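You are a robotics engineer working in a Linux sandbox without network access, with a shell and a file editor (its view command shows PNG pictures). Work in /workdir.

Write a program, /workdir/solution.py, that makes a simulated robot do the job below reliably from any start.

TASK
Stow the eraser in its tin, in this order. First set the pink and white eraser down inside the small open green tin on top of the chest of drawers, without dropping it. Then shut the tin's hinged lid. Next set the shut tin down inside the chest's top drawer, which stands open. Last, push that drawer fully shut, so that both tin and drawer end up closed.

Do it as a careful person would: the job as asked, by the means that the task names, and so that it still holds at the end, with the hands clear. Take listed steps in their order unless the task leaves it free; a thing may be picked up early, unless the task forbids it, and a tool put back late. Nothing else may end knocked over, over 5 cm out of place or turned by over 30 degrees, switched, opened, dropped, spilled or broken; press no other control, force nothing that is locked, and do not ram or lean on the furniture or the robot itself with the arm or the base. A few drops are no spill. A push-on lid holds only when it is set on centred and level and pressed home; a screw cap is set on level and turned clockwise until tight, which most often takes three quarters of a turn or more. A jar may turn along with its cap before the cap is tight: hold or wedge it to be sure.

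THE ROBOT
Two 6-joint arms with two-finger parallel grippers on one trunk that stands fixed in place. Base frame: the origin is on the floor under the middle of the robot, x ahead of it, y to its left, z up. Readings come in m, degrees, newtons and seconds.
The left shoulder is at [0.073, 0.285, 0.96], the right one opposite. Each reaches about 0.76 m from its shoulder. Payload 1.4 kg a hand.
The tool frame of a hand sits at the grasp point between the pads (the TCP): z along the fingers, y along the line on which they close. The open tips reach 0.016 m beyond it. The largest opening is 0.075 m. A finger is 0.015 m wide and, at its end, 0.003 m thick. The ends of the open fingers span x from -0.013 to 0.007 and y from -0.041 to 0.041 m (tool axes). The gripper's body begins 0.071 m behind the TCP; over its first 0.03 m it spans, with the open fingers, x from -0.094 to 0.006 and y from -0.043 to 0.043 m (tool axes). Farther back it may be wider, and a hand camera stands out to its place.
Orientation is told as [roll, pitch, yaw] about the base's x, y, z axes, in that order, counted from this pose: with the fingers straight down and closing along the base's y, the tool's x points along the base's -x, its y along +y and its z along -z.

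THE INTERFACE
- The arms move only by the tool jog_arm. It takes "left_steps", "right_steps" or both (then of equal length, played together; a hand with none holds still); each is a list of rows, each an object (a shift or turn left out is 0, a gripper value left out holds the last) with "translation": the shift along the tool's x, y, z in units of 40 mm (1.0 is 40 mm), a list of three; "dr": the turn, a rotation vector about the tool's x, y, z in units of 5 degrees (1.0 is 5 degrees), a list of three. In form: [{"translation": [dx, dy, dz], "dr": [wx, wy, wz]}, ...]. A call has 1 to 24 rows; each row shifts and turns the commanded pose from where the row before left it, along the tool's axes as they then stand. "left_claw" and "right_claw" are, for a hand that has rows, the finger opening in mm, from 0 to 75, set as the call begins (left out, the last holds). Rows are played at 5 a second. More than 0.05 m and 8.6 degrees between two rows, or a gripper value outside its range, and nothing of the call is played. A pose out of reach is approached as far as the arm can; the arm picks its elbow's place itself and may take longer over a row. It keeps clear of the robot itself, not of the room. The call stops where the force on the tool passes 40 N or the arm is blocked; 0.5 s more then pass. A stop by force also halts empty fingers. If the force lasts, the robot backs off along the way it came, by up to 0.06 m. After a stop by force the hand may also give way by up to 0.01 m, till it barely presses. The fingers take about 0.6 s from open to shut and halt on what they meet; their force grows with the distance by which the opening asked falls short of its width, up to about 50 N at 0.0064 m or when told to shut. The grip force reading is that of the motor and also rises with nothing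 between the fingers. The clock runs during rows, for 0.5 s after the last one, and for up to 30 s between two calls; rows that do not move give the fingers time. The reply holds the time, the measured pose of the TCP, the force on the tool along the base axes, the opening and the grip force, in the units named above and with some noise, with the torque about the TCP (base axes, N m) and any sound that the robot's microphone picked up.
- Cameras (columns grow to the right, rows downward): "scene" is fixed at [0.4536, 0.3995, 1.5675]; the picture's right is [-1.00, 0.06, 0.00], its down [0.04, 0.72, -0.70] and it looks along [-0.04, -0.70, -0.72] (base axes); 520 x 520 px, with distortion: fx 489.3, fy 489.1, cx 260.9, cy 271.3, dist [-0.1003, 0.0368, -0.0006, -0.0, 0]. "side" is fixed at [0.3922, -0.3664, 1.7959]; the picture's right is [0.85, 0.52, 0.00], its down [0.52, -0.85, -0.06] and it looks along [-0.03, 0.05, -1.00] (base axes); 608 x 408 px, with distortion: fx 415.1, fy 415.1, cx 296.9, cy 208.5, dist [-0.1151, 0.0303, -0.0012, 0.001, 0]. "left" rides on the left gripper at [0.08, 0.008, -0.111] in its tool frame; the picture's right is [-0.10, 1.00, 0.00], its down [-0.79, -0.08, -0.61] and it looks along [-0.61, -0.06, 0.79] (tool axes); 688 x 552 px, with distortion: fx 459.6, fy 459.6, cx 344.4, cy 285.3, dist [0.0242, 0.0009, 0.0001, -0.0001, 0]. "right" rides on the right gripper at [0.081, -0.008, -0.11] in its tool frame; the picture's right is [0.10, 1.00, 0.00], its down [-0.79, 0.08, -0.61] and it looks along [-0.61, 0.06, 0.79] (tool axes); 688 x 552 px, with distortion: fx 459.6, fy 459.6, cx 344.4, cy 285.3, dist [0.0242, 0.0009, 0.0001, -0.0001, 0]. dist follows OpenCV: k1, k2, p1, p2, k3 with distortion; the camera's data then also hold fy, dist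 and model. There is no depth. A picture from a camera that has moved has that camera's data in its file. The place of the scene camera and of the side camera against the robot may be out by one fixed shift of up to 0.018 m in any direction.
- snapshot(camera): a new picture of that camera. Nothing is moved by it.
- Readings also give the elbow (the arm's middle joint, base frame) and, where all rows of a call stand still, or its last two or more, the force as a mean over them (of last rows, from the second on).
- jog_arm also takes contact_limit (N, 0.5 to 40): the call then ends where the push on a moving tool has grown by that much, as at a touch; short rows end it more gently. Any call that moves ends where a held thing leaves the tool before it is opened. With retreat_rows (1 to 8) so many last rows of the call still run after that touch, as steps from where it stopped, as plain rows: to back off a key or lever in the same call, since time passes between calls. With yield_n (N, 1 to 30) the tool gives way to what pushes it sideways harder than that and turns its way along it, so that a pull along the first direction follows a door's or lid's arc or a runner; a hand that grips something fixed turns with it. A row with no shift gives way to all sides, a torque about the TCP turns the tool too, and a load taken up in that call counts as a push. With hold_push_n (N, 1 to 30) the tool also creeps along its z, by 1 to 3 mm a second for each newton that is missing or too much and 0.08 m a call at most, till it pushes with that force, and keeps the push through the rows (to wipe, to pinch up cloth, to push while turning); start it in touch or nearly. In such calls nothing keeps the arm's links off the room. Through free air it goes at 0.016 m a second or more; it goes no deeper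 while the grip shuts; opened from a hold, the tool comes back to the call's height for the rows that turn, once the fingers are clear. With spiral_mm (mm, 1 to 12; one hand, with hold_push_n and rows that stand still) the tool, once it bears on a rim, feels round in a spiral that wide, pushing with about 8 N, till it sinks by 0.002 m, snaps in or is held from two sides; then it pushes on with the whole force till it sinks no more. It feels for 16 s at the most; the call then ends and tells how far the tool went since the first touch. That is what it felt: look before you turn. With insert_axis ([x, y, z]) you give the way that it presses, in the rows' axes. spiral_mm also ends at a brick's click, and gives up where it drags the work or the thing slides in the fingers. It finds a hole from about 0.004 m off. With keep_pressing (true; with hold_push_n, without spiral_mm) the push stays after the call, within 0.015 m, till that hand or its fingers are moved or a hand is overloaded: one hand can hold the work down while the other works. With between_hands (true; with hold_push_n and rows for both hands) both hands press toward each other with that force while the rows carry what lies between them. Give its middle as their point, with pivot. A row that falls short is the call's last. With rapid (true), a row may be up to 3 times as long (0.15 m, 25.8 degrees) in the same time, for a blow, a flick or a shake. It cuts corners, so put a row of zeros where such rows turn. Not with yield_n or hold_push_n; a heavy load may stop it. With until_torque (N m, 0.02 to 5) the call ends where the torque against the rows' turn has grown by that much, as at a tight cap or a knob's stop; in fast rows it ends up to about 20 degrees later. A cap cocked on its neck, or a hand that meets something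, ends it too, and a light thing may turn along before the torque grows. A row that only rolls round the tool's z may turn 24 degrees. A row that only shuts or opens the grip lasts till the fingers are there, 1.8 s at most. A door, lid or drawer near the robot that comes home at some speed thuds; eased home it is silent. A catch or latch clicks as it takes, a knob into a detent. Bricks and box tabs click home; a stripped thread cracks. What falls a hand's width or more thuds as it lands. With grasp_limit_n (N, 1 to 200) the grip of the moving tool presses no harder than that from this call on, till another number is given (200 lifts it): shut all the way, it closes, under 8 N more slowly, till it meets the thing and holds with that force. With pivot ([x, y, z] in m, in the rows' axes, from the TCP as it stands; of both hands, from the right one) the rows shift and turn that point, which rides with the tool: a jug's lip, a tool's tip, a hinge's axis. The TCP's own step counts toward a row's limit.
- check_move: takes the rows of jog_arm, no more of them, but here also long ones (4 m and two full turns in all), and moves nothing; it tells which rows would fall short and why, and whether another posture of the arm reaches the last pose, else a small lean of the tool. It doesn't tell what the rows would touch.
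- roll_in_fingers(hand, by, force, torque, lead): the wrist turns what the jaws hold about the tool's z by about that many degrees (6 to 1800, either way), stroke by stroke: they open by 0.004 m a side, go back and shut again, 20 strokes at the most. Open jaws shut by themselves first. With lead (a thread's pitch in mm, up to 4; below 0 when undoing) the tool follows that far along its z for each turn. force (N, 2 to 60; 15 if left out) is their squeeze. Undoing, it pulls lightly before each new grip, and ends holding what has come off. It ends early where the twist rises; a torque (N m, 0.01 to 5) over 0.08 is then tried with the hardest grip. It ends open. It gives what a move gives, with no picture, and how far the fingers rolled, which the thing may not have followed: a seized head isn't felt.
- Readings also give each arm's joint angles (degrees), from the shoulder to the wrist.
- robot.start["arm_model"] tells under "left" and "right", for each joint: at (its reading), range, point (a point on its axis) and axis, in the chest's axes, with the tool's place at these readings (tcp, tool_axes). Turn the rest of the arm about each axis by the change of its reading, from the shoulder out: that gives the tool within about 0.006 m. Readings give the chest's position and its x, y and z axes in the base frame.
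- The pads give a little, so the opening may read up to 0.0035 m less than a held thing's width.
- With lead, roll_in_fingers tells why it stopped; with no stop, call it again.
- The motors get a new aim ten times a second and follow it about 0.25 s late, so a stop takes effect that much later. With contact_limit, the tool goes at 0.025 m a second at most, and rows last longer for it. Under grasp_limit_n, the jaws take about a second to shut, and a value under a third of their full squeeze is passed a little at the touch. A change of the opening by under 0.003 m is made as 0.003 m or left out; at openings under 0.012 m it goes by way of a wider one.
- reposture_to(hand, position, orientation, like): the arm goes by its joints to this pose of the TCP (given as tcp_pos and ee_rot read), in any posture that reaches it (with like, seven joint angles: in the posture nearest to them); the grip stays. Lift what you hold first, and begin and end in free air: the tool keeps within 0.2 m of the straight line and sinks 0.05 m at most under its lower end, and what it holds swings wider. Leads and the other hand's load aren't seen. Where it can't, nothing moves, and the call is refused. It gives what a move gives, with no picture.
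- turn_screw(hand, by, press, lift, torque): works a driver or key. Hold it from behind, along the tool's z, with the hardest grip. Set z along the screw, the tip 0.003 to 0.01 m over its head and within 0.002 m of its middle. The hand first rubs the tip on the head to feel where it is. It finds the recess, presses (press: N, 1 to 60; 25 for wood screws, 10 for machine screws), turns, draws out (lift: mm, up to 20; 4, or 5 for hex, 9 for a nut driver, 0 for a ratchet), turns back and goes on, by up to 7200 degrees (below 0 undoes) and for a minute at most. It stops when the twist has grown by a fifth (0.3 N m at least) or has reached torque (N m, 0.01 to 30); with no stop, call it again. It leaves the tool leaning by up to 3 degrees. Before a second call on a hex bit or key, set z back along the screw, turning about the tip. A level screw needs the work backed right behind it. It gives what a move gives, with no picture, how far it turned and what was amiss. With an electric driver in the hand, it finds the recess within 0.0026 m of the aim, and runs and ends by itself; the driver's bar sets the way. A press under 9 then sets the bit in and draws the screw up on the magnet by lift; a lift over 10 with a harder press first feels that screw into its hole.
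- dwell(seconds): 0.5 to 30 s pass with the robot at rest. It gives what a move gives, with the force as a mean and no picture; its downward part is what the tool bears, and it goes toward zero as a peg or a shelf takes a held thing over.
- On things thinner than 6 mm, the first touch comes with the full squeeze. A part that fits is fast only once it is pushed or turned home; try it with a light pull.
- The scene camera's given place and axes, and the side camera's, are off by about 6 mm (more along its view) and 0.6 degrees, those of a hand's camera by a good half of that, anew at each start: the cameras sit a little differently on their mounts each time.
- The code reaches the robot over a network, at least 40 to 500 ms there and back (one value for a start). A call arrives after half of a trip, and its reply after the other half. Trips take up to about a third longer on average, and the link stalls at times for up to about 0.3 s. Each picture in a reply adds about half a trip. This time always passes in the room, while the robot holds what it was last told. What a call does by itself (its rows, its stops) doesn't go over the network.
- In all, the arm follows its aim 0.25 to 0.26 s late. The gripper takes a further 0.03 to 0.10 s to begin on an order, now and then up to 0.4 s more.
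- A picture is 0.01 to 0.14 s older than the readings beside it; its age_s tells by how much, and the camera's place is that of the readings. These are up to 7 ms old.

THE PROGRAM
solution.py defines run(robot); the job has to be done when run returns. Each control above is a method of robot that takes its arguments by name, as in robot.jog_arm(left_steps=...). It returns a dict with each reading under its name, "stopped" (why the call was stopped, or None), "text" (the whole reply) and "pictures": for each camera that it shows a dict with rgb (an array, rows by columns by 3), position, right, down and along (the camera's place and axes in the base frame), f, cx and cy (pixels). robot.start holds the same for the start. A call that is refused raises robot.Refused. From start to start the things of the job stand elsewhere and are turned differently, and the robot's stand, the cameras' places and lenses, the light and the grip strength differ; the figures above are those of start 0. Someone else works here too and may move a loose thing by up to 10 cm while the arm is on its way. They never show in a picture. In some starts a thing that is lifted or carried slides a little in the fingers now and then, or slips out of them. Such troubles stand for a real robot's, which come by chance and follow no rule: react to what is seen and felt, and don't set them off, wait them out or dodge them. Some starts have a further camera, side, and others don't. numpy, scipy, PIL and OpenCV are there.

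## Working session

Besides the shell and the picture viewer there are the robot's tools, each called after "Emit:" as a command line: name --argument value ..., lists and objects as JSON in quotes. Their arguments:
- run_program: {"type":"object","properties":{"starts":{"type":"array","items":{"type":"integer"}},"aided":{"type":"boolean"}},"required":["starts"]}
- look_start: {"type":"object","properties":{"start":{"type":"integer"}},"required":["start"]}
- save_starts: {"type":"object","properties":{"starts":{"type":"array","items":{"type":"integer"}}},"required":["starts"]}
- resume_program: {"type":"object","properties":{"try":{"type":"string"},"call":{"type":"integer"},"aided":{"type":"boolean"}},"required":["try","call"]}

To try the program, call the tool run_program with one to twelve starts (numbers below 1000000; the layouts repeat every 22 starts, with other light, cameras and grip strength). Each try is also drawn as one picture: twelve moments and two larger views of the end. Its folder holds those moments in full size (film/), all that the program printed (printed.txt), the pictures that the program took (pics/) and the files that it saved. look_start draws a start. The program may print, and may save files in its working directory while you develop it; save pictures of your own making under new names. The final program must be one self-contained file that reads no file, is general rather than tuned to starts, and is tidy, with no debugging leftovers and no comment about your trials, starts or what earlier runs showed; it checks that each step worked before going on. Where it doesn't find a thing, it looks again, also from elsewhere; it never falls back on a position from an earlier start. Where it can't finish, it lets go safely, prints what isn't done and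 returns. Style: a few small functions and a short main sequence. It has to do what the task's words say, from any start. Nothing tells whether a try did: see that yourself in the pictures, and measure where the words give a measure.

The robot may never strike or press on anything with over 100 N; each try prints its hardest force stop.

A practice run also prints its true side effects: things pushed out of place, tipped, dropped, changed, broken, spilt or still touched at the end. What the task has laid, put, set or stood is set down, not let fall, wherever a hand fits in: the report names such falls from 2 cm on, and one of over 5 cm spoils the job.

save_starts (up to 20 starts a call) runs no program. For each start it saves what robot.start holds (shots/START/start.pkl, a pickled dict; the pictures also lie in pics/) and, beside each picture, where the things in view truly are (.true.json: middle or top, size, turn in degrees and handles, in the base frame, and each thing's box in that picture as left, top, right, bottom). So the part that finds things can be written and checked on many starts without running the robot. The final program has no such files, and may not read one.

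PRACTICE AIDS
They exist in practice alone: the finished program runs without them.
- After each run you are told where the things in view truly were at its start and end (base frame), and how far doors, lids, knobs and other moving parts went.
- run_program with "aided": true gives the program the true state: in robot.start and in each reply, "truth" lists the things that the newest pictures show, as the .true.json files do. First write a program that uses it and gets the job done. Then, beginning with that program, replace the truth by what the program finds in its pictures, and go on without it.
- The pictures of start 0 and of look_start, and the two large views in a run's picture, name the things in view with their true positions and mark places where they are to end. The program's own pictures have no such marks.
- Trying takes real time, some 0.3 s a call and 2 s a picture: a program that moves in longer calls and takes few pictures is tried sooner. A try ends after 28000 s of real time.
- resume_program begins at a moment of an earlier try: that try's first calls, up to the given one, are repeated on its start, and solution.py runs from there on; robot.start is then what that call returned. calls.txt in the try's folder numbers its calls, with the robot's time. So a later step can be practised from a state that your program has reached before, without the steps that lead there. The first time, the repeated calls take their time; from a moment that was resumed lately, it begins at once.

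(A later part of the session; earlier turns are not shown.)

Emit:
run_program --starts '[111,118,122,127,128,129,130,110,114,115,116,119]' --aided true

```text
start 111: the program ran to its end; ended at 179 s after 89 calls; force stops 0; side effects: none; picture: runs/011_start111/film.png
truly, at the start (base frame, m): eraser middle [0.622, -0.345, 0.806], turned -56.0 degrees; mint tin top [0.533, -0.24, 0.802], turned 176.0 degrees; mint tin lid middle [0.524, -0.275, 0.849], turned to 105.0 degrees (shut 0.0, open 105.0); mint tin middle [0.533, -0.24, 0.813], turned 166.0 degrees; top chest drawer inside top [0.537, -0.03, 0.653], turned -90.0 degrees; top chest drawer middle [0.477, -0.03, 0.679], slid to 0.17 (shut 0.0, open 0.343); face towel middle [0.66, 0.04, 0.803], its own corners [[0.801, 0.188, 0.803], [0.524, 0.182, 0.806], [0.523, -0.101, 0.803], [0.804, -0.091, 0.803]], 100% lying open; wash bowl middle [0.575, 0.285, 0.83], turned 180.0 degrees
truly, at the end (base frame, m): eraser middle [0.598, -0.131, 0.663], turned -85.0 degrees; mint tin top [0.597, -0.129, 0.654], turned 100.0 degrees; mint tin lid middle [0.597, -0.129, 0.683], turned to -0.0 degrees (shut 0.0, open 105.0); mint tin middle [0.597, -0.129, 0.666], turned 90.0 degrees; top chest drawer middle [0.647, -0.03, 0.679], slid to -0.0 (shut 0.0, open 0.343); face towel middle [0.66, 0.04, 0.803], its own corners [[0.801, 0.188, 0.803], [0.524, 0.182, 0.806], [0.523, -0.101, 0.803], [0.804, -0.091, 0.803]], 100% lying open; wash bowl middle [0.575, 0.285, 0.83], turned 180.0 degrees; hairbrush middle [0.709, 0.16, 0.673], turned -90.0 degrees; stapler middle [0.83, -0.15, 0.816], turned -170.0 degrees; second chest drawer middle [0.647, -0.03, 0.515], slid to 0.0 (shut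 0.0, open 0.343); stapler arm middle [0.829, -0.151, 0.841], turned to -0.0 degrees (shut 0.0, open 9.0); sponge middle [0.791, 0.447, 1.066]
truly, parts that move: mint tin lid turns from 0 (shut) to 105 (open) degrees: 105 at the start, -0 to 105 on the way, -0 at the end; top chest drawer slides from 0 (shut) to 343 (open) mm: 170 at the start, 0 to 170 on the way, -0 at the end; stapler arm turns from 0 (shut) to 9 (open) degrees: -0 at the start, -0 to -0 on the way, -0 at the end; second chest drawer slides from 0 (shut) to 343 (open) mm: 0 at the start, 0 to 0 on the way, 0 at the end
Done: the eraser is in the shut tin, and the tin in the shut drawer.

start 118: the program ran to its end; ended at 225 s after 94 calls; force stops 0; side effects: none; picture: runs/011_start118/film.png
truly, at the start (base frame, m): eraser middle [0.539, -0.257, 0.806], turned 49.0 degrees; mint tin top [0.533, -0.143, 0.802], turned 173.0 degrees; mint tin lid middle [0.522, -0.178, 0.849], turned to 105.0 degrees (shut 0.0, open 105.0); mint tin middle [0.533, -0.143, 0.813], turned 163.0 degrees; top chest drawer inside top [0.537, -0.03, 0.653], turned -90.0 degrees; top chest drawer middle [0.477, -0.03, 0.679], slid to 0.17 (shut 0.0, open 0.343); wash bowl middle [0.575, 0.285, 0.83], turned 180.0 degrees; hairbrush middle [0.538, 0.16, 0.673], turned -90.0 degrees; face towel middle [0.66, 0.04, 0.803], its own corners [[0.801, 0.188, 0.803], [0.524, 0.182, 0.806], [0.523, -0.101, 0.803], [0.804, -0.091, 0.803]], 100% lying open
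truly, at the end (base frame, m): eraser middle [0.599, -0.123, 0.663], turned 94.0 degrees; mint tin lid middle [0.597, -0.125, 0.683], turned to -0.0 degrees (shut 0.0, open 105.0); mint tin middle [0.597, -0.125, 0.666], turned -90.0 degrees; top chest drawer middle [0.647, -0.03, 0.679], slid to -0.0 (shut 0.0, open 0.343); face towel middle [0.66, 0.04, 0.803], its own corners [[0.801, 0.188, 0.803], [0.524, 0.182, 0.806], [0.523, -0.101, 0.803], [0.804, -0.091, 0.803]], 100% lying open; wash bowl middle [0.575, 0.285, 0.83], turned 180.0 degrees; hairbrush middle [0.71, 0.16, 0.673], turned -90.0 degrees; stapler middle [0.83, -0.15, 0.816], turned -170.0 degrees; second chest drawer middle [0.647, -0.03, 0.515], slid to 0.0 (shut 0.0, open 0.343); stapler arm middle [0.829, -0.151, 0.841], turned to -0.0 degrees (shut 0.0, open 9.0); sponge middle [0.791, 0.447, 1.066]
truly, parts that move: mint tin lid turns from 0 (shut) to 105 (open) degrees: 105 at the start, -0 to 105 on the way, -0 at the end; top chest drawer slides from 0 (shut) to 343 (open) mm: 170 at the start, 0 to 170 on the way, -0 at the end; stapler arm turns from 0 (shut) to 9 (open) degrees: -0 at the start, -0 to -0 on the way, -0 at the end; second chest drawer slides from 0 (shut) to 343 (open) mm: 0 at the start, 0 to 0 on the way, 0 at the end; third chest drawer slides from 0 (shut) to 343 (open) mm: 0 at the start, 0 to 0 on the way, 0 at the end
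Done: the eraser is in the shut tin, and the tin in the shut drawer.

start 122: the program ran to its end; ended at 164 s after 80 calls; force stops 0; side effects: none; picture: runs/011_start122/film.png
truly, at the start (base frame, m): eraser middle [0.547, -0.576, 0.806], turned 68.0 degrees; mint tin top [0.515, -0.475, 0.802], turned -68.0 degrees; mint tin lid middle [0.55, -0.468, 0.849], turned to 105.0 degrees (shut 0.0, open 105.0); mint tin middle [0.515, -0.475, 0.813], turned -78.0 degrees; top chest drawer inside top [0.571, -0.33, 0.653], turned -135.0 degrees; top chest drawer middle [0.528, -0.288, 0.679], slid to 0.17 (shut 0.0, open 0.343)
truly, at the end (base frame, m): eraser middle [0.537, -0.443, 0.663], turned -135.0 degrees; top chest drawer middle [0.649, -0.408, 0.679], slid to -0.0 (shut 0.0, open 0.343); face towel middle [0.707, -0.367, 0.803], its own corners [[0.912, -0.362, 0.803], [0.711, -0.171, 0.806], [0.51, -0.371, 0.803], [0.716, -0.562, 0.803]], 100% lying open; wash bowl middle [0.82, -0.134, 0.83], turned 135.0 degrees; hairbrush middle [0.827, -0.317, 0.673], turned -135.0 degrees; stapler middle [0.693, -0.622, 0.816], turned 145.0 degrees; second chest drawer middle [0.648, -0.408, 0.515], slid to 0.0 (shut 0.0, open 0.343); stapler arm middle [0.692, -0.621, 0.841], turned to -0.0 degrees (shut 0.0, open 9.0)
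truly, parts that move: mint tin lid turns from 0 (shut) to 105 (open) degrees: 105 at the start, -0 to 105 on the way, -0 at the end; top chest drawer slides from 0 (shut) to 343 (open) mm: 170 at the start, 0 to 170 on the way, -0 at the end; stapler arm turns from 0 (shut) to 9 (open) degrees: -0 at the start, -0 to -0 on the way, -0 at the end; second chest drawer slides from 0 (shut) to 343 (open) mm: 0 at the start, 0 to 0 on the way, 0 at the end; third chest drawer slides from 0 (shut) to 343 (open) mm: 0 at the start, 0 to 0 on the way, 0 at the end
Done: the eraser is in the shut tin, and the tin in the shut drawer.

start 127: the program ran to its end; ended at 159 s after 79 calls; force stops 0; side effects: none; picture: runs/011_start127/film.png
truly, at the start (base frame, m): eraser middle [0.534, -0.393, 0.806], turned 107.0 degrees; mint tin top [0.545, -0.156, 0.802], turned 20.0 degrees; mint tin lid middle [0.539, -0.121, 0.849], turned to 105.0 degrees (shut 0.0, open 105.0); mint tin middle [0.545, -0.156, 0.813], turned 10.0 degrees; top chest drawer inside top [0.537, -0.03, 0.653], turned -90.0 degrees; top chest drawer middle [0.477, -0.03, 0.679], slid to 0.17 (shut 0.0, open 0.343); wash bowl middle [0.575, 0.285, 0.83], turned 180.0 degrees; hairbrush middle [0.538, 0.16, 0.673], turned -90.0 degrees; face towel middle [0.66, 0.04, 0.803], its own corners [[0.801, 0.188, 0.803], [0.524, 0.182, 0.806], [0.523, -0.101, 0.803], [0.804, -0.091, 0.803]], 100% lying open
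truly, at the end (base frame, m): eraser middle [0.599, -0.125, 0.663], turned -90.0 degrees; top chest drawer middle [0.647, -0.03, 0.679], slid to -0.0 (shut 0.0, open 0.343); face towel middle [0.66, 0.04, 0.803], its own corners [[0.801, 0.188, 0.803], [0.524, 0.182, 0.806], [0.523, -0.101, 0.803], [0.804, -0.091, 0.803]], 100% lying open; wash bowl middle [0.575, 0.285, 0.83], turned 180.0 degrees; hairbrush middle [0.709, 0.16, 0.673], turned -90.0 degrees; stapler middle [0.83, -0.15, 0.816], turned -170.0 degrees; second chest drawer middle [0.647, -0.03, 0.515], slid to 0.0 (shut 0.0, open 0.343); stapler arm middle [0.829, -0.151, 0.841], turned to -0.0 degrees (shut 0.0, open 9.0); paint box middle [0.81, 0.25, 0.808], turned -90.0 degrees
truly, parts that move: mint tin lid turns from 0 (shut) to 105 (open) degrees: 105 at the start, -0 to 105 on the way, -0 at the end; top chest drawer slides from 0 (shut) to 343 (open) mm: 170 at the start, 0 to 170 on the way, -0 at the end; stapler arm turns from 0 (shut) to 9 (open) degrees: -0 at the start, -0 to -0 on the way, -0 at the end; second chest drawer slides from 0 (shut) to 343 (open) mm: 0 at the start, 0 to 0 on the way, 0 at the end; third chest drawer slides from 0 (shut) to 343 (open) mm: 0 at the start, 0 to 0 on the way, 0 at the end
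Done: the eraser is in the shut tin, and the tin in the shut drawer.

start 128: the program ran to its end; ended at 169 s after 79 calls; force stops 0; side effects: none; picture: runs/011_start128/film.png
truly, at the start (base frame, m): eraser middle [0.276, -0.527, 0.806], turned 75.0 degrees; mint tin top [0.38, -0.479, 0.802], turned -98.0 degrees; mint tin lid middle [0.415, -0.491, 0.849], turned to 105.0 degrees (shut 0.0, open 105.0); mint tin middle [0.38, -0.479, 0.813], turned -108.0 degrees; top chest drawer inside top [0.5, -0.33, 0.653], turned -135.0 degrees; top chest drawer middle [0.458, -0.288, 0.679], slid to 0.17 (shut 0.0, open 0.343); face towel middle [0.636, -0.367, 0.803], its own corners [[0.841, -0.362, 0.803], [0.64, -0.171, 0.806], [0.44, -0.371, 0.803], [0.646, -0.562, 0.803]], 100% lying open
truly, at the end (base frame, m): eraser middle [0.543, -0.37, 0.663], turned -134.0 degrees; mint tin top [0.544, -0.369, 0.654], turned 55.0 degrees; mint tin lid middle [0.544, -0.369, 0.683], turned to -0.0 degrees (shut 0.0, open 105.0); mint tin middle [0.544, -0.369, 0.666], turned 45.0 degrees; top chest drawer middle [0.578, -0.408, 0.679], slid to -0.0 (shut 0.0, open 0.343); face towel middle [0.636, -0.367, 0.803], its own corners [[0.841, -0.362, 0.803], [0.64, -0.171, 0.806], [0.44, -0.371, 0.803], [0.646, -0.562, 0.803]], 100% lying open; wash bowl middle [0.75, -0.134, 0.83], turned 135.0 degrees; hairbrush middle [0.756, -0.318, 0.673], turned -135.0 degrees; stapler middle [0.622, -0.622, 0.816], turned 145.0 degrees; second chest drawer middle [0.577, -0.408, 0.515], slid to 0.0 (shut 0.0, open 0.343); stapler arm middle [0.621, -0.621, 0.841], turned to -0.0 degrees (shut 0.0, open 9.0); paint box middle [0.891, -0.325,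 0.808], turned -135.0 degrees
truly, parts that move: mint tin lid turns from 0 (shut) to 105 (open) degrees: 105 at the start, -0 to 105 on the way, -0 at the end; top chest drawer slides from 0 (shut) to 343 (open) mm: 170 at the start, 0 to 170 on the way, -0 at the end; stapler arm turns from 0 (shut) to 9 (open) degrees: -0 at the start, -0 to -0 on the way, -0 at the end; second chest drawer slides from 0 (shut) to 343 (open) mm: 0 at the start, 0 to 0 on the way, 0 at the end; third chest drawer slides from 0 (shut) to 343 (open) mm: 0 at the start, 0 to 0 on the way, 0 at the end
Done: the eraser is in the shut tin, and the tin in the shut drawer.

start 129: the program ran to its end; ended at 189 s after 85 calls; force stops 0; side effects: none; picture: runs/011_start129/film.png
truly, at the start (base frame, m): eraser middle [0.423, -0.593, 0.806], turned 20.0 degrees; mint tin top [0.395, -0.414, 0.802], turned -103.0 degrees; mint tin lid middle [0.429, -0.427, 0.849], turned to 105.0 degrees (shut 0.0, open 105.0); mint tin middle [0.395, -0.414, 0.813], turned -113.0 degrees; top chest drawer inside top [0.5, -0.26, 0.653], turned -135.0 degrees; top chest drawer middle [0.458, -0.217, 0.679], slid to 0.17 (shut 0.0, open 0.343); mug middle [0.502, -0.672, 0.847], turned 165.0 degrees
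truly, at the end (base frame, m): eraser middle [0.468, -0.368, 0.663], turned 46.0 degrees; mint tin top [0.47, -0.371, 0.654], turned -125.0 degrees; mint tin lid middle [0.47, -0.371, 0.683], turned to -0.0 degrees (shut 0.0, open 105.0); mint tin middle [0.47, -0.371, 0.666], turned -135.0 degrees; top chest drawer middle [0.578, -0.337, 0.679], slid to -0.0 (shut 0.0, open 0.343); face towel middle [0.636, -0.296, 0.803], its own corners [[0.841, -0.292, 0.803], [0.64, -0.1, 0.806], [0.44, -0.3, 0.803], [0.646, -0.491, 0.803]], 100% lying open; wash bowl middle [0.75, -0.064, 0.83], turned 135.0 degrees; hairbrush middle [0.756, -0.247, 0.673], turned -135.0 degrees; stapler middle [0.622, -0.552, 0.816], turned 145.0 degrees; second chest drawer middle [0.577, -0.337, 0.515], slid to 0.0 (shut 0.0, open 0.343); stapler arm middle [0.621, -0.551, 0.841], turned to -0.0 degrees (shut 0.0, open 9.0)
truly, parts that move: mint tin lid turns from 0 (shut) to 105 (open) degrees: 105 at the start, -0 to 105 on the way, -0 at the end; top chest drawer slides from 0 (shut) to 343 (open) mm: 170 at the start, 0 to 170 on the way, -0 at the end; stapler arm turns from 0 (shut) to 9 (open) degrees: -0 at the start, -0 to -0 on the way, -0 at the end; second chest drawer slides from 0 (shut) to 343 (open) mm: 0 at the start, 0 to 0 on the way, 0 at the end; third chest drawer slides from 0 (shut) to 343 (open) mm: 0 at the start, 0 to 0 on the way, 0 at the end
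Done: the eraser is in the shut tin, and the tin in the shut drawer.

start 130: the program ran to its end; ended at 483 s after 332 calls; force stops 0; side effects: none; picture: runs/011_start130/film.png
truly, at the start (base frame, m): eraser middle [0.346, -0.651, 0.806], turned -96.0 degrees; mint tin top [0.486, -0.568, 0.802], turned 59.0 degrees; mint tin lid middle [0.459, -0.544, 0.849], turned to 105.0 degrees (shut 0.0, open 105.0); mint tin middle [0.486, -0.568, 0.813], turned 49.0 degrees; top chest drawer inside top [0.571, -0.401, 0.653], turned -135.0 degrees; top chest drawer middle [0.528, -0.359, 0.679], slid to 0.17 (shut 0.0, open 0.343)
truly, at the end (base frame, m): eraser middle [0.486, -0.568, 0.81], turned -130.0 degrees; mint tin top [0.486, -0.568, 0.802], turned 60.0 degrees; mint tin lid middle [0.459, -0.545, 0.849], turned to 105.0 degrees (shut 0.0, open 105.0); mint tin middle [0.486, -0.568, 0.813], turned 50.0 degrees; top chest drawer inside top [0.571, -0.401, 0.653], turned -135.0 degrees; top chest drawer middle [0.528, -0.359, 0.679], slid to 0.17 (shut 0.0, open 0.343); face towel middle [0.707, -0.438, 0.803], its own corners [[0.912, -0.433, 0.803], [0.711, -0.241, 0.806], [0.51, -0.441, 0.803], [0.716, -0.633, 0.803]], 100% lying open; hairbrush middle [0.706, -0.267, 0.673], turned -135.0 degrees; wash bowl middle [0.82, -0.205, 0.83], turned 135.0 degrees; stapler middle [0.693, -0.693, 0.816], turned 145.0 degrees; stapler arm middle [0.692, -0.692, 0.841], turned to -0.0 degrees (shut 0.0, open 9.0)
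truly, parts that move: mint tin lid turns from 0 (shut) to 105 (open) degrees: 105 at the start, 105 to 105 on the way, 105 at the end; top chest drawer slides from 0 (shut) to 343 (open) mm: 170 at the start, 170 to 170 on the way, 170 at the end; stapler arm turns from 0 (shut) to 9 (open) degrees: -0 at the start, -0 to -0 on the way, -0 at the end; second chest drawer slides from 0 (shut) to 343 (open) mm: 0 at the start, 0 to 0 on the way, 0 at the end
Trying again: the eraser is not to be seen
Trying again: the eraser is not to be seen
Trying again: the eraser is not to be seen
Trying again: the eraser is not to be seen
Trying again: the eraser is not to be seen
Trying again: the eraser is not to be seen
Trying again: the eraser is not to be seen
Not done: set the eraser down in the tin, shut the lid, set the tin down in the drawer, push the drawer shut

start 110: the program ran to its end; ended at 202 s after 85 calls; force stops 0; side effects: none; picture: runs/011_start110/film.png
truly, at the start (base frame, m): eraser middle [0.369, -0.628, 0.806], turned 113.0 degrees; mint tin top [0.468, -0.501, 0.802], turned 14.0 degrees; mint tin lid middle [0.465, -0.465, 0.849], turned to 105.0 degrees (shut 0.0, open 105.0); mint tin middle [0.468, -0.501, 0.813], turned 4.0 degrees; top chest drawer inside top [0.5, -0.26, 0.653], turned -135.0 degrees; top chest drawer middle [0.458, -0.217, 0.679], slid to 0.17 (shut 0.0, open 0.343); stapler middle [0.622, -0.552, 0.816], turned 145.0 degrees; mug middle [0.502, -0.672, 0.847], turned 165.0 degrees; face towel middle [0.636, -0.296, 0.803], its own corners [[0.841, -0.292, 0.803], [0.64, -0.1, 0.806], [0.44, -0.3, 0.803], [0.646, -0.491, 0.803]], 100% lying open; stapler arm middle [0.621, -0.551, 0.841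], turned to -0.0 degrees (shut 0.0, open 9.0)
truly, at the end (base frame, m): mint tin top [0.519, -0.321, 0.654], turned 55.0 degrees; mint tin lid middle [0.519, -0.321, 0.683], turned to -0.0 degrees (shut 0.0, open 105.0); mint tin middle [0.519, -0.321, 0.666], turned 45.0 degrees; top chest drawer middle [0.578, -0.337, 0.679], slid to -0.0 (shut 0.0, open 0.343); face towel middle [0.636, -0.296, 0.803], its own corners [[0.841, -0.292, 0.803], [0.64, -0.1, 0.806], [0.44, -0.3, 0.803], [0.646, -0.491, 0.803]], 100% lying open; wash bowl middle [0.75, -0.064, 0.83], turned 135.0 degrees; hairbrush middle [0.756, -0.247, 0.673], turned -135.0 degrees; second chest drawer middle [0.577, -0.337, 0.515], slid to 0.0 (shut 0.0, open 0.343); paint box middle [0.891, -0.254, 0.808], turned -135.0 degrees; stapler middle [0.622, -0.552, 0.816], turned 145.0 degrees; stapler arm middle [0.621, -0.551, 0.841], turned to -0.0 degrees (shut 0.0, open 9.0)
truly, parts that move: mint tin lid turns from 0 (shut) to 105 (open) degrees: 105 at the start, -0 to 105 on the way, -0 at the end; top chest drawer slides from 0 (shut) to 343 (open) mm: 170 at the start, 0 to 170 on the way, -0 at the end; stapler arm turns from 0 (shut) to 9 (open) degrees: -0 at the start, -0 to -0 on the way, -0 at the end; second chest drawer slides from 0 (shut) to 343 (open) mm: 0 at the start, 0 to 0 on the way, 0 at the end; third chest drawer slides from 0 (shut) to 343 (open) mm: 0 at the start, 0 to 0 on the way, 0 at the end
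Done: the eraser is in the shut tin, and the tin in the shut drawer.

start 114: the program ran to its end; ended at 200 s after 91 calls; force stops 0; side effects: none; picture: runs/011_start114/film.png
truly, at the start (base frame, m): eraser middle [0.464, -0.478, 0.806], turned 16.0 degrees; mint tin top [0.578, -0.429, 0.802], turned -30.0 degrees; mint tin lid middle [0.602, -0.401, 0.849], turned to 105.0 degrees (shut 0.0, open 105.0); mint tin middle [0.578, -0.429, 0.813], turned -40.0 degrees; top chest drawer inside top [0.571, -0.26, 0.653], turned -135.0 degrees; top chest drawer middle [0.528, -0.217, 0.679], slid to 0.17 (shut 0.0, open 0.343)
truly, at the end (base frame, m): eraser middle [0.545, -0.367, 0.663], turned 47.0 degrees; mint tin top [0.543, -0.371, 0.654], turned 56.0 degrees; mint tin lid middle [0.543, -0.371, 0.683], turned to -0.0 degrees (shut 0.0, open 105.0); mint tin middle [0.543, -0.371, 0.666], turned 46.0 degrees; top chest drawer middle [0.649, -0.337, 0.679], slid to -0.0 (shut 0.0, open 0.343); face towel middle [0.707, -0.296, 0.803], its own corners [[0.912, -0.292, 0.803], [0.711, -0.1, 0.806], [0.51, -0.3, 0.803], [0.716, -0.491, 0.803]], 100% lying open; wash bowl middle [0.82, -0.064, 0.83], turned 135.0 degrees; hairbrush middle [0.827, -0.247, 0.673], turned -135.0 degrees; stapler middle [0.693, -0.552, 0.816], turned 145.0 degrees; second chest drawer middle [0.648, -0.337, 0.515], slid to 0.0 (shut 0.0, open 0.343); stapler arm middle [0.692, -0.551, 0.841], turned to -0.0 degrees (shut 0.0, open 9.0)
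truly, parts that move: mint tin lid turns from 0 (shut) to 105 (open) degrees: 105 at the start, -0 to 105 on the way, -0 at the end; top chest drawer slides from 0 (shut) to 343 (open) mm: 170 at the start, 0 to 170 on the way, -0 at the end; stapler arm turns from 0 (shut) to 9 (open) degrees: -0 at the start, -0 to -0 on the way, -0 at the end; second chest drawer slides from 0 (shut) to 343 (open) mm: 0 at the start, 0 to 0 on the way, 0 at the end; third chest drawer slides from 0 (shut) to 343 (open) mm: 0 at the start, 0 to 0 on the way, 0 at the end
Done: the eraser is in the shut tin, and the tin in the shut drawer.

start 115: the program ran to its end; ended at 177 s after 81 calls; force stops 0; side effects: none; picture: runs/011_start115/film.png
truly, at the start (base frame, m): eraser middle [0.272, -0.674, 0.806], turned -82.0 degrees; mint tin top [0.233, -0.501, 0.802], turned 80.0 degrees; mint tin lid middle [0.2, -0.488, 0.849], turned to 105.0 degrees (shut 0.0, open 105.0); mint tin middle [0.233, -0.501, 0.813], turned 70.0 degrees; top chest drawer inside top [0.429, -0.33, 0.653], turned -135.0 degrees; top chest drawer middle [0.387, -0.288, 0.679], slid to 0.17 (shut 0.0, open 0.343); mug middle [0.431, -0.742, 0.847], turned 165.0 degrees; stapler arm middle [0.55, -0.621, 0.841], turned to -0.0 degrees (shut 0.0, open 9.0); stapler middle [0.552, -0.622, 0.816], turned 145.0 degrees
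truly, at the end (base frame, m): eraser middle [0.436, -0.405, 0.663], turned -134.0 degrees; mint tin top [0.436, -0.406, 0.654], turned 55.0 degrees; mint tin lid middle [0.436, -0.406, 0.683], turned to -0.0 degrees (shut 0.0, open 105.0); mint tin middle [0.436, -0.406, 0.666], turned 45.0 degrees; top chest drawer middle [0.507, -0.408, 0.679], slid to -0.0 (shut 0.0, open 0.343); face towel middle [0.566, -0.367, 0.803], its own corners [[0.771, -0.362, 0.803], [0.57, -0.171, 0.806], [0.369, -0.371, 0.803], [0.575, -0.562, 0.803]], 100% lying open; wash bowl middle [0.679, -0.134, 0.83], turned 135.0 degrees; hairbrush middle [0.685, -0.317, 0.673], turned -135.0 degrees; second chest drawer middle [0.507, -0.408, 0.515], slid to 0.0 (shut 0.0, open 0.343); stapler middle [0.552, -0.622, 0.816], turned 145.0 degrees; paint box middle [0.82, -0.325, 0.808], turned -135.0 degrees; stapler arm middle [0.55, -0.621, 0.841], turned to -0.0 degrees (shut 0.0, open 9.0)
truly, parts that move: mint tin lid turns from 0 (shut) to 105 (open) degrees: 105 at the start, -0 to 105 on the way, -0 at the end; top chest drawer slides from 0 (shut) to 343 (open) mm: 170 at the start, 0 to 170 on the way, -0 at the end; stapler arm turns from 0 (shut) to 9 (open) degrees: -0 at the start, -0 to -0 on the way, -0 at the end; second chest drawer slides from 0 (shut) to 343 (open) mm: 0 at the start, 0 to 0 on the way, 0 at the end
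Done: the eraser is in the shut tin, and the tin in the shut drawer.

start 116: the program ran to its end; ended at 162 s after 77 calls; force stops 0; side effects: none; picture: runs/011_start116/film.png
truly, at the start (base frame, m): eraser middle [0.354, -0.647, 0.806], turned -16.0 degrees; mint tin top [0.491, -0.533, 0.802], turned 139.0 degrees; mint tin lid middle [0.463, -0.556, 0.849], turned to 105.0 degrees (shut 0.0, open 105.0); mint tin middle [0.491, -0.533, 0.813], turned 129.0 degrees; top chest drawer inside top [0.571, -0.33, 0.653], turned -135.0 degrees; top chest drawer middle [0.528, -0.288, 0.679], slid to 0.17 (shut 0.0, open 0.343)
truly, at the end (base frame, m): mint tin top [0.538, -0.444, 0.654], turned -125.0 degrees; mint tin lid middle [0.538, -0.444, 0.683], turned to -0.0 degrees (shut 0.0, open 105.0); mint tin middle [0.538, -0.444, 0.666], turned -135.0 degrees; top chest drawer middle [0.649, -0.408, 0.679], slid to -0.0 (shut 0.0, open 0.343); face towel middle [0.707, -0.367, 0.803], its own corners [[0.912, -0.362, 0.803], [0.711, -0.171, 0.806], [0.51, -0.371, 0.803], [0.716, -0.562, 0.803]], 100% lying open; wash bowl middle [0.82, -0.134, 0.83], turned 135.0 degrees; hairbrush middle [0.827, -0.317, 0.673], turned -135.0 degrees; stapler middle [0.693, -0.622, 0.816], turned 145.0 degrees; second chest drawer middle [0.648, -0.408, 0.515], slid to 0.0 (shut 0.0, open 0.343); stapler arm middle [0.692, -0.621, 0.841], turned to -0.0 degrees (shut 0.0, open 9.0)
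truly, parts that move: mint tin lid turns from 0 (shut) to 105 (open) degrees: 105 at the start, -0 to 105 on the way, -0 at the end; top chest drawer slides from 0 (shut) to 343 (open) mm: 170 at the start, 0 to 170 on the way, -0 at the end; stapler arm turns from 0 (shut) to 9 (open) degrees: -0 at the start, -0 to -0 on the way, -0 at the end; second chest drawer slides from 0 (shut) to 343 (open) mm: 0 at the start, 0 to 0 on the way, 0 at the end; third chest drawer slides from 0 (shut) to 343 (open) mm: 0 at the start, 0 to 0 on the way, 0 at the end
Done: the eraser is in the shut tin, and the tin in the shut drawer.

start 119: the program ran to its end; ended at 212 s after 100 calls; force stops 0; side effects: none; picture: runs/011_start119/film.png
truly, at the start (base frame, m): eraser middle [0.313, -0.6, 0.806], turned -100.0 degrees; mint tin top [0.411, -0.373, 0.802], turned -106.0 degrees; mint tin lid middle [0.443, -0.388, 0.849], turned to 105.0 degrees (shut 0.0, open 105.0); mint tin middle [0.411, -0.373, 0.813], turned -116.0 degrees; top chest drawer middle [0.458, -0.217, 0.679], slid to 0.17 (shut 0.0, open 0.343); mug middle [0.502, -0.672, 0.847], turned 165.0 degrees; stapler arm middle [0.621, -0.551, 0.841], turned to -0.0 degrees (shut 0.0, open 9.0); stapler middle [0.622, -0.552, 0.816], turned 145.0 degrees; face towel middle [0.636, -0.296, 0.803], its own corners [[0.841, -0.292, 0.803], [0.64, -0.1, 0.806], [0.44, -0.3, 0.803], [0.646, -0.491, 0.803]], 100% lying open
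truly, at the end (base frame, m): mint tin top [0.471, -0.368, 0.654], turned -124.0 degrees; mint tin lid middle [0.471, -0.368, 0.683], turned to -0.0 degrees (shut 0.0, open 105.0); mint tin middle [0.471, -0.368, 0.666], turned -134.0 degrees; top chest drawer middle [0.578, -0.337, 0.679], slid to -0.0 (shut 0.0, open 0.343); face towel middle [0.636, -0.296, 0.803], its own corners [[0.841, -0.292, 0.803], [0.64, -0.1, 0.806], [0.44, -0.3, 0.803], [0.646, -0.491, 0.803]], 100% lying open; wash bowl middle [0.75, -0.064, 0.83], turned 135.0 degrees; hairbrush middle [0.756, -0.247, 0.673], turned -135.0 degrees; second chest drawer middle [0.577, -0.337, 0.515], slid to 0.0 (shut 0.0, open 0.343); stapler middle [0.622, -0.552, 0.816], turned 145.0 degrees; stapler arm middle [0.621, -0.551, 0.841], turned to -0.0 degrees (shut 0.0, open 9.0); paint box middle [0.891, -0.254, 0.808], turned -135.0 degrees
truly, parts that move: mint tin lid turns from 0 (shut) to 105 (open) degrees: 105 at the start, -0 to 105 on the way, -0 at the end; top chest drawer slides from 0 (shut) to 343 (open) mm: 170 at the start, 0 to 170 on the way, -0 at the end; stapler arm turns from 0 (shut) to 9 (open) degrees: -0 at the start, -0 to -0 on the way, -0 at the end; second chest drawer slides from 0 (shut) to 343 (open) mm: 0 at the start, 0 to 0 on the way, 0 at the end; third chest drawer slides from 0 (shut) to 343 (open) mm: 0 at the start, 0 to 0 on the way, 0 at the end
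Done: the eraser is in the shut tin, and the tin in the shut drawer.
```

```bash
cd /workdir; ls; ls runs | tail -20; wc -l src/*.py dev/hook.py; cat src/g_job.py
```

```text
__pycache__
dev
pics
runs
shots
solution.py
src
start0
010_start13
010_start15
010_start16
010_start2
010_start3
010_start7
010_start8
010_start9
011_start110
011_start111
011_start114
011_start115
011_start116
011_start118
011_start119
011_start122
011_start127
011_start128
011_start129
011_start130
  169 src/a_geom.py
  109 src/b_vision.py
  121 src/c_match.py
  254 src/d_scene.py
  185 src/e_arm.py
  145 src/f_plans.py
  303 src/g_job.py
   74 dev/hook.py
 1360 total


# ---------------------------------------------------------------- looking, picking up and setting down

HOVER = 0.13
SIDES = (0, 70, -70, 35, -35, 90, -90, 0, 60, -60)
SEARCH = [(0.13, -0.25), (0.13, -0.05), (-0.05, -0.15), (0.3, -0.25), (-0.05, 0.05)]


def feasible(plan, what):
    """The pose of a plan, if there is one."""
    if plan[1] is None:
        raise Trouble(f"the arm finds no way {what}")
    return plan[1]


class Job:
    """The robot, what it knows, and the moves that the steps share."""

    def __init__(self, robot):
        self.robot, self.scene, self.arm = robot, Scene(), None
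        self.fixed = [camera for camera in ("scene", "side") if camera in robot.start["pictures"]]
        self.good_views, self.held_width = 0, 0

    def picture(self, camera):
        return Picture(camera, self.robot.snapshot(camera=camera)["pictures"][camera])

    def survey(self):
        """Look through the fixed cameras; tells what they show unmoved."""
        steady, moved = set(), set()
        for camera in self.fixed:
            self.scene.update(self.picture(camera))
            steady, moved = steady | self.scene.steady, moved | self.scene.seen - self.scene.steady
        return steady - moved

    def look(self):
        """Look through the hand's camera. Until the arm's errors are known, the fixed cameras vouch for the things."""
        for _ in range(3):
            picture = self.picture(self.arm.hand)
            trusted = self.survey() if self.good_views < 2 else set()
            if self.good_views >= 2 or "tin" in trusted:
                break
        self.scene.update(picture, trusted)
        self.good_views += "tin" in self.scene.steady

    def move(self, waypoints, speed, **options):
        """Follow the waypoints, and make sure that nothing was in the way and that nothing was lost."""
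        scene, stopped = self.scene, self.arm.follow(waypoints, speed, **options)
        if scene.held and (self.arm.width < self.held_width - 0.008 or "left the tool" in str(stopped)):
            name = scene.held
            scene.leave(floor_under(scene.tool()[:3, 3]))
            raise Trouble(f"the {name} slipped out of the fingers")
        if stopped and not options.get("touching"):
            raise Trouble(stopped)

    def travel(self, goal):
        """Go to a pose by a free route, or as near to it in lean as the reach allows."""
        planner = Planner(self.scene, self.arm.width)
        self.move(planner.route(self.arm.q, planner.raised(goal, -1)), 0.1 if self.scene.held else 0.15)

    def slide(self, *goals, speed=0.05, **options):
        """Move the tool straight from goal to goal."""
        planner = Planner(self.scene, self.arm.width)
        self.move([q for a, b in zip((planner.tool, *goals), goals) for q in planner.straight(a, b)], speed, **options)

    def rise(self, height=0.06):
        """Take the hand straight up to this height, if it is lower."""
        planner = Planner(self.scene, self.arm.width)
        if planner.tool[2, 3] < height - 0.01:
            self.slide(planner.raised(planner.tool, height), speed=0.08)

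    def look_at(self, point, side):
        """Look down on a point, the hand turned about this far from the way the arm points; tells what was seen."""
        def path_of(extra, back, lean):
            tool = planner.leaned(pose(*point, HOVER, yaw=planner.bearing(point) + side + extra) @ pose(-back) @ DOWN, lean)
            return [pose(*tool[:2, 2] * HOVER / tool[2, 2]) @ tool]

        planner, point = Planner(self.scene, self.arm.width), np.array(point[:2])
        options = [(abs(extra) / 3 + 200 * abs(back) + abs(lean), extra, back, lean) for extra in range(-60, 61, 20)
                   for back in (-0.03, 0, 0.03, 0.07, 0.1) for lean in range(-18, 50, 6)]
        view = planner.choose(options, path_of, 0.01)[1]
        if view is None:
            return set()
        self.travel(view)
        self.look()
        return self.scene.seen

    def find(self, name, views=1):
        """Look at a thing from one side after another until enough pictures agree with what came before."""
        scene, search = self.scene, itertools.cycle(SEARCH)
        for side in SIDES:
            if name not in scene.known:
                self.survey()
            if name not in scene.known or name not in self.look_at(scene[name], side):
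                scene.known.discard(name)
                self.look_at(next(search), 0)
            elif name in scene.steady:
                views -= 1
                if views == 0:
                    return
        raise Trouble(f"the {name} is not to be seen")

    def approach(self, plan, heights, landmark):
        """Come down in stages over the planned pose, looking and planning anew at each until the plan stays the same."""
        goal = plan()
        for height in heights:
            for _ in range(3):
                self.travel(up(goal, height))
                self.look()
                if landmark not in self.scene.seen and landmark not in self.survey():
                    raise Trouble(f"the {landmark} is not where it was")
                last, goal = goal, plan()
                shift, turn = np.linalg.norm(step_between(last, goal), axis=1)
                if shift < 0.006 and turn < 7:
                    break
            else:
                raise Trouble(f"the {landmark} does not keep still")
        return goal

    def pick_up(self, name, place):
        """Grip a thing in a way that suits its place, and lift it a little."""
        def plan():
            tool = feasible(plan_grip(scene, name, place), f"to grip the {name}")
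            arm.grip(open_width(name, inv(tool) @ scene.frame(name)))
            return tool

        scene, arm = self.scene, self.arm
        goal = self.approach(plan, (0.07, 0.035), name)
        self.slide(up(goal, 0.008), speed=0.04)
        self.slide(goal, speed=0.03)
        arm.grip(0, grasp_limit_n=20)
        if not -0.005 < arm.width - span(name, inv(goal) @ scene.frame(name)) < 0.009:
            arm.grip(open_width(name, inv(goal) @ scene.frame(name)))
            raise Trouble(f"the fingers missed the {name}")
        scene.take(name)
        self.held_width = arm.width
        self.slide(up(goal, 0.025))
        self.look()

    def plan_place(self, place):
        return place(self.scene, self.scene.held, DOWN @ self.scene.frame(self.scene.held))

    def set_down(self, place, heights, landmark):
        """Lower the held thing until it rests in its place, let go and lift the fingers off it."""
        scene, name = self.scene, self.scene.held
        goal = self.approach(lambda: feasible(self.plan_place(place), f"to set the {name} down"), heights, landmark)
        floor = carry(goal @ DOWN, corners(name, scene[name]))[:, 2].min()
        self.slide(up(goal, 0.025), speed=0.04)
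        self.slide(up(goal, -0.002), speed=0.02, touching=True)
        if scene.tool()[2, 3] > goal[2, 3] + 0.007:
            raise Trouble(f"the {name} met something before its place")
        self.arm.grip(max(self.held_width + 0.001, span(name, DOWN @ scene.frame(name))) + PLAY[name])
        scene.leave(floor)
        self.slide(up(goal, 0.035), speed=0.04)

    def put_aside(self):
        self.set_down(place_on_top, (0.035,), self.scene.held)


# ---------------------------------------------------------------- the steps; each tells whether it finds its work done

def get_ready(job):
    """Find the chest and the things on it, choose the nearer arm, swing the other aside and learn the arm's errors."""
    robot, scene = job.robot, job.scene
    if not job.arm:
        pictures = [job.picture(camera) for camera in job.fixed]
        fits = (find_chest(picture, picture.frame) for picture in pictures)
        chest = next((state for score, state in fits if score > 70), None)
        if chest is None:
            raise Trouble("the chest is not to be seen")
        scene.reset("chest", chest, [0.02, 0.03, 0, 0, 0, 2, 0.02])
        for picture in pictures:
            scene.update(picture)
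        places = carry(scene.frame("chest"), [scene[name][:3] if name in scene.known else (0.1, 0, 0) for name in TRACKED])
        hands = sorted(SHOULDER, key=lambda hand: np.linalg.norm(places - SHOULDER[hand][:3, 3], axis=1).max())
        job.arm = scene.arm = Arm(robot, hands[0])
        idle = Arm(robot, hands[1])
        if idle.q[0] * idle.tool[1, 3] < 0 or abs(idle.tool[1, 3]) < 0.25:
            idle.follow([idle.q * [0, 1, 1, 1, 1, 0]])
    job.find("tin", views=3)
    return True


def eraser_in_tin(scene):
    inside = carry(inv(scene.frame("tin")), corners("eraser", scene["eraser"]))
    return np.all(np.abs(inside[:, :2]) < TIN.half[:2] + 0.003)


def stow_eraser(job):
    scene = job.scene
    if not scene.held:
        job.arm.grip(0.046)
        job.find("eraser")
        if eraser_in_tin(scene):
            return "tin" in scene.seen
        job.pick_up("eraser", place_in_tin)
    elif "tin" not in scene.steady:
        job.find("tin")
    if job.plan_place(place_in_tin)[1] is None:
        job.put_aside()
    else:
        job.set_down(place_in_tin, (0.07, 0.04), "tin")
    return False


def shut_lid(job):
    scene = job.scene
    if scene["tin"][6] < 10:
        job.arm.grip(0.071)
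        job.find("tin", views=2)
        if scene["tin"][6] < 4:
            return True
    job.arm.grip(0)
    goal = job.approach(lambda: feasible(plan_lid(scene), "behind the lid"), (0.045,), "tin")
    path = lid_path(scene, goal)
    job.slide(path[0])
    job.slide(*path[1:-2], speed=0.04, touching=True)
    job.slide(*path[-2:], up(path[-1], -0.005), speed=0.012, touching=True)
    scene.reset("tin", np.r_[scene["tin"][:6], 0], [0.003, 0.003, 0, 0, 0, 3, 10])
    scene.shut_away.add("eraser")
    job.rise(0.09)
    return False


def stow_tin(job):
    scene = job.scene
    if not scene.held:
        if "tin" not in scene.steady:
            job.find("tin")
        if scene["tin"][2] < DRAWER_FLOOR / 2:
            return True
        job.pick_up("tin", place_in_drawer)
    if job.plan_place(place_in_drawer)[1] is None:
        job.put_aside()
    else:
        job.set_down(place_in_drawer, (0.17, 0.14), "chest")
        job.rise(0.02)
        job.look()
    return False


def shut_drawer(job):
    """Push the front in with the fingertips until it gives no further; where they then stand tells if it is shut."""
    def opening():
        return drawer_face(0) - carry(scene.tool(), fingertips(0))[:, 0].max()

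    scene = job.scene
    job.arm.grip(0)
    path = feasible(plan_push(scene), "to push the drawer")
    job.travel(path[0])
    job.slide(*path[1:-1], pose(-0.005) @ path[-1], speed=0.04, touching=True)
    for depth in np.arange(0, 0.03, 0.005):
        before = opening()
        job.slide(pose(depth) @ path[-1], speed=0.02, touching=True)
        if before - opening() < 0.002 and opening() + depth > 0.007:
            break
    left_open = opening()
    scene["chest"][6] = max(left_open, 0)
    job.slide(pose(-0.04) @ scene.tool())
    job.rise(0.05)
    return abs(left_open) < 0.007


# ---------------------------------------------------------------- main sequence

STEPS = [(get_ready, "find the things"), (stow_eraser, "set the eraser down in the tin"), (shut_lid, "shut the lid"),
         (stow_tin, "set the tin down in the drawer"), (shut_drawer, "push the drawer shut")]


def see_through(job, step, rounds=8):
    """Repeat a step until it finds its work done; after trouble, draw back and look round first."""
    upset = False
    for _ in range(rounds):
        try:
            if upset and job.arm:
                job.rise()
                job.survey()
            upset = False
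            if step(job):
                return True
        except (Trouble, job.robot.Refused) as trouble:
            print("Trying again:", trouble)
            upset = True
    return False


def let_go(job):
    """Set down what the hand holds and draw back."""
    if job.scene.held:
        job.put_aside()
    if job.arm:
        job.rise(HOVER)
    return True


def run(robot):
    job = Job(robot)
    for index, (step, _) in enumerate(STEPS):
        if not see_through(job, step):
            see_through(job, let_go, rounds=3)
            print("Not done:", ", ".join(words for _, words in STEPS[index:]))
            return
    print("Done: the eraser is in the shut tin, and the tin in the shut drawer.")
```

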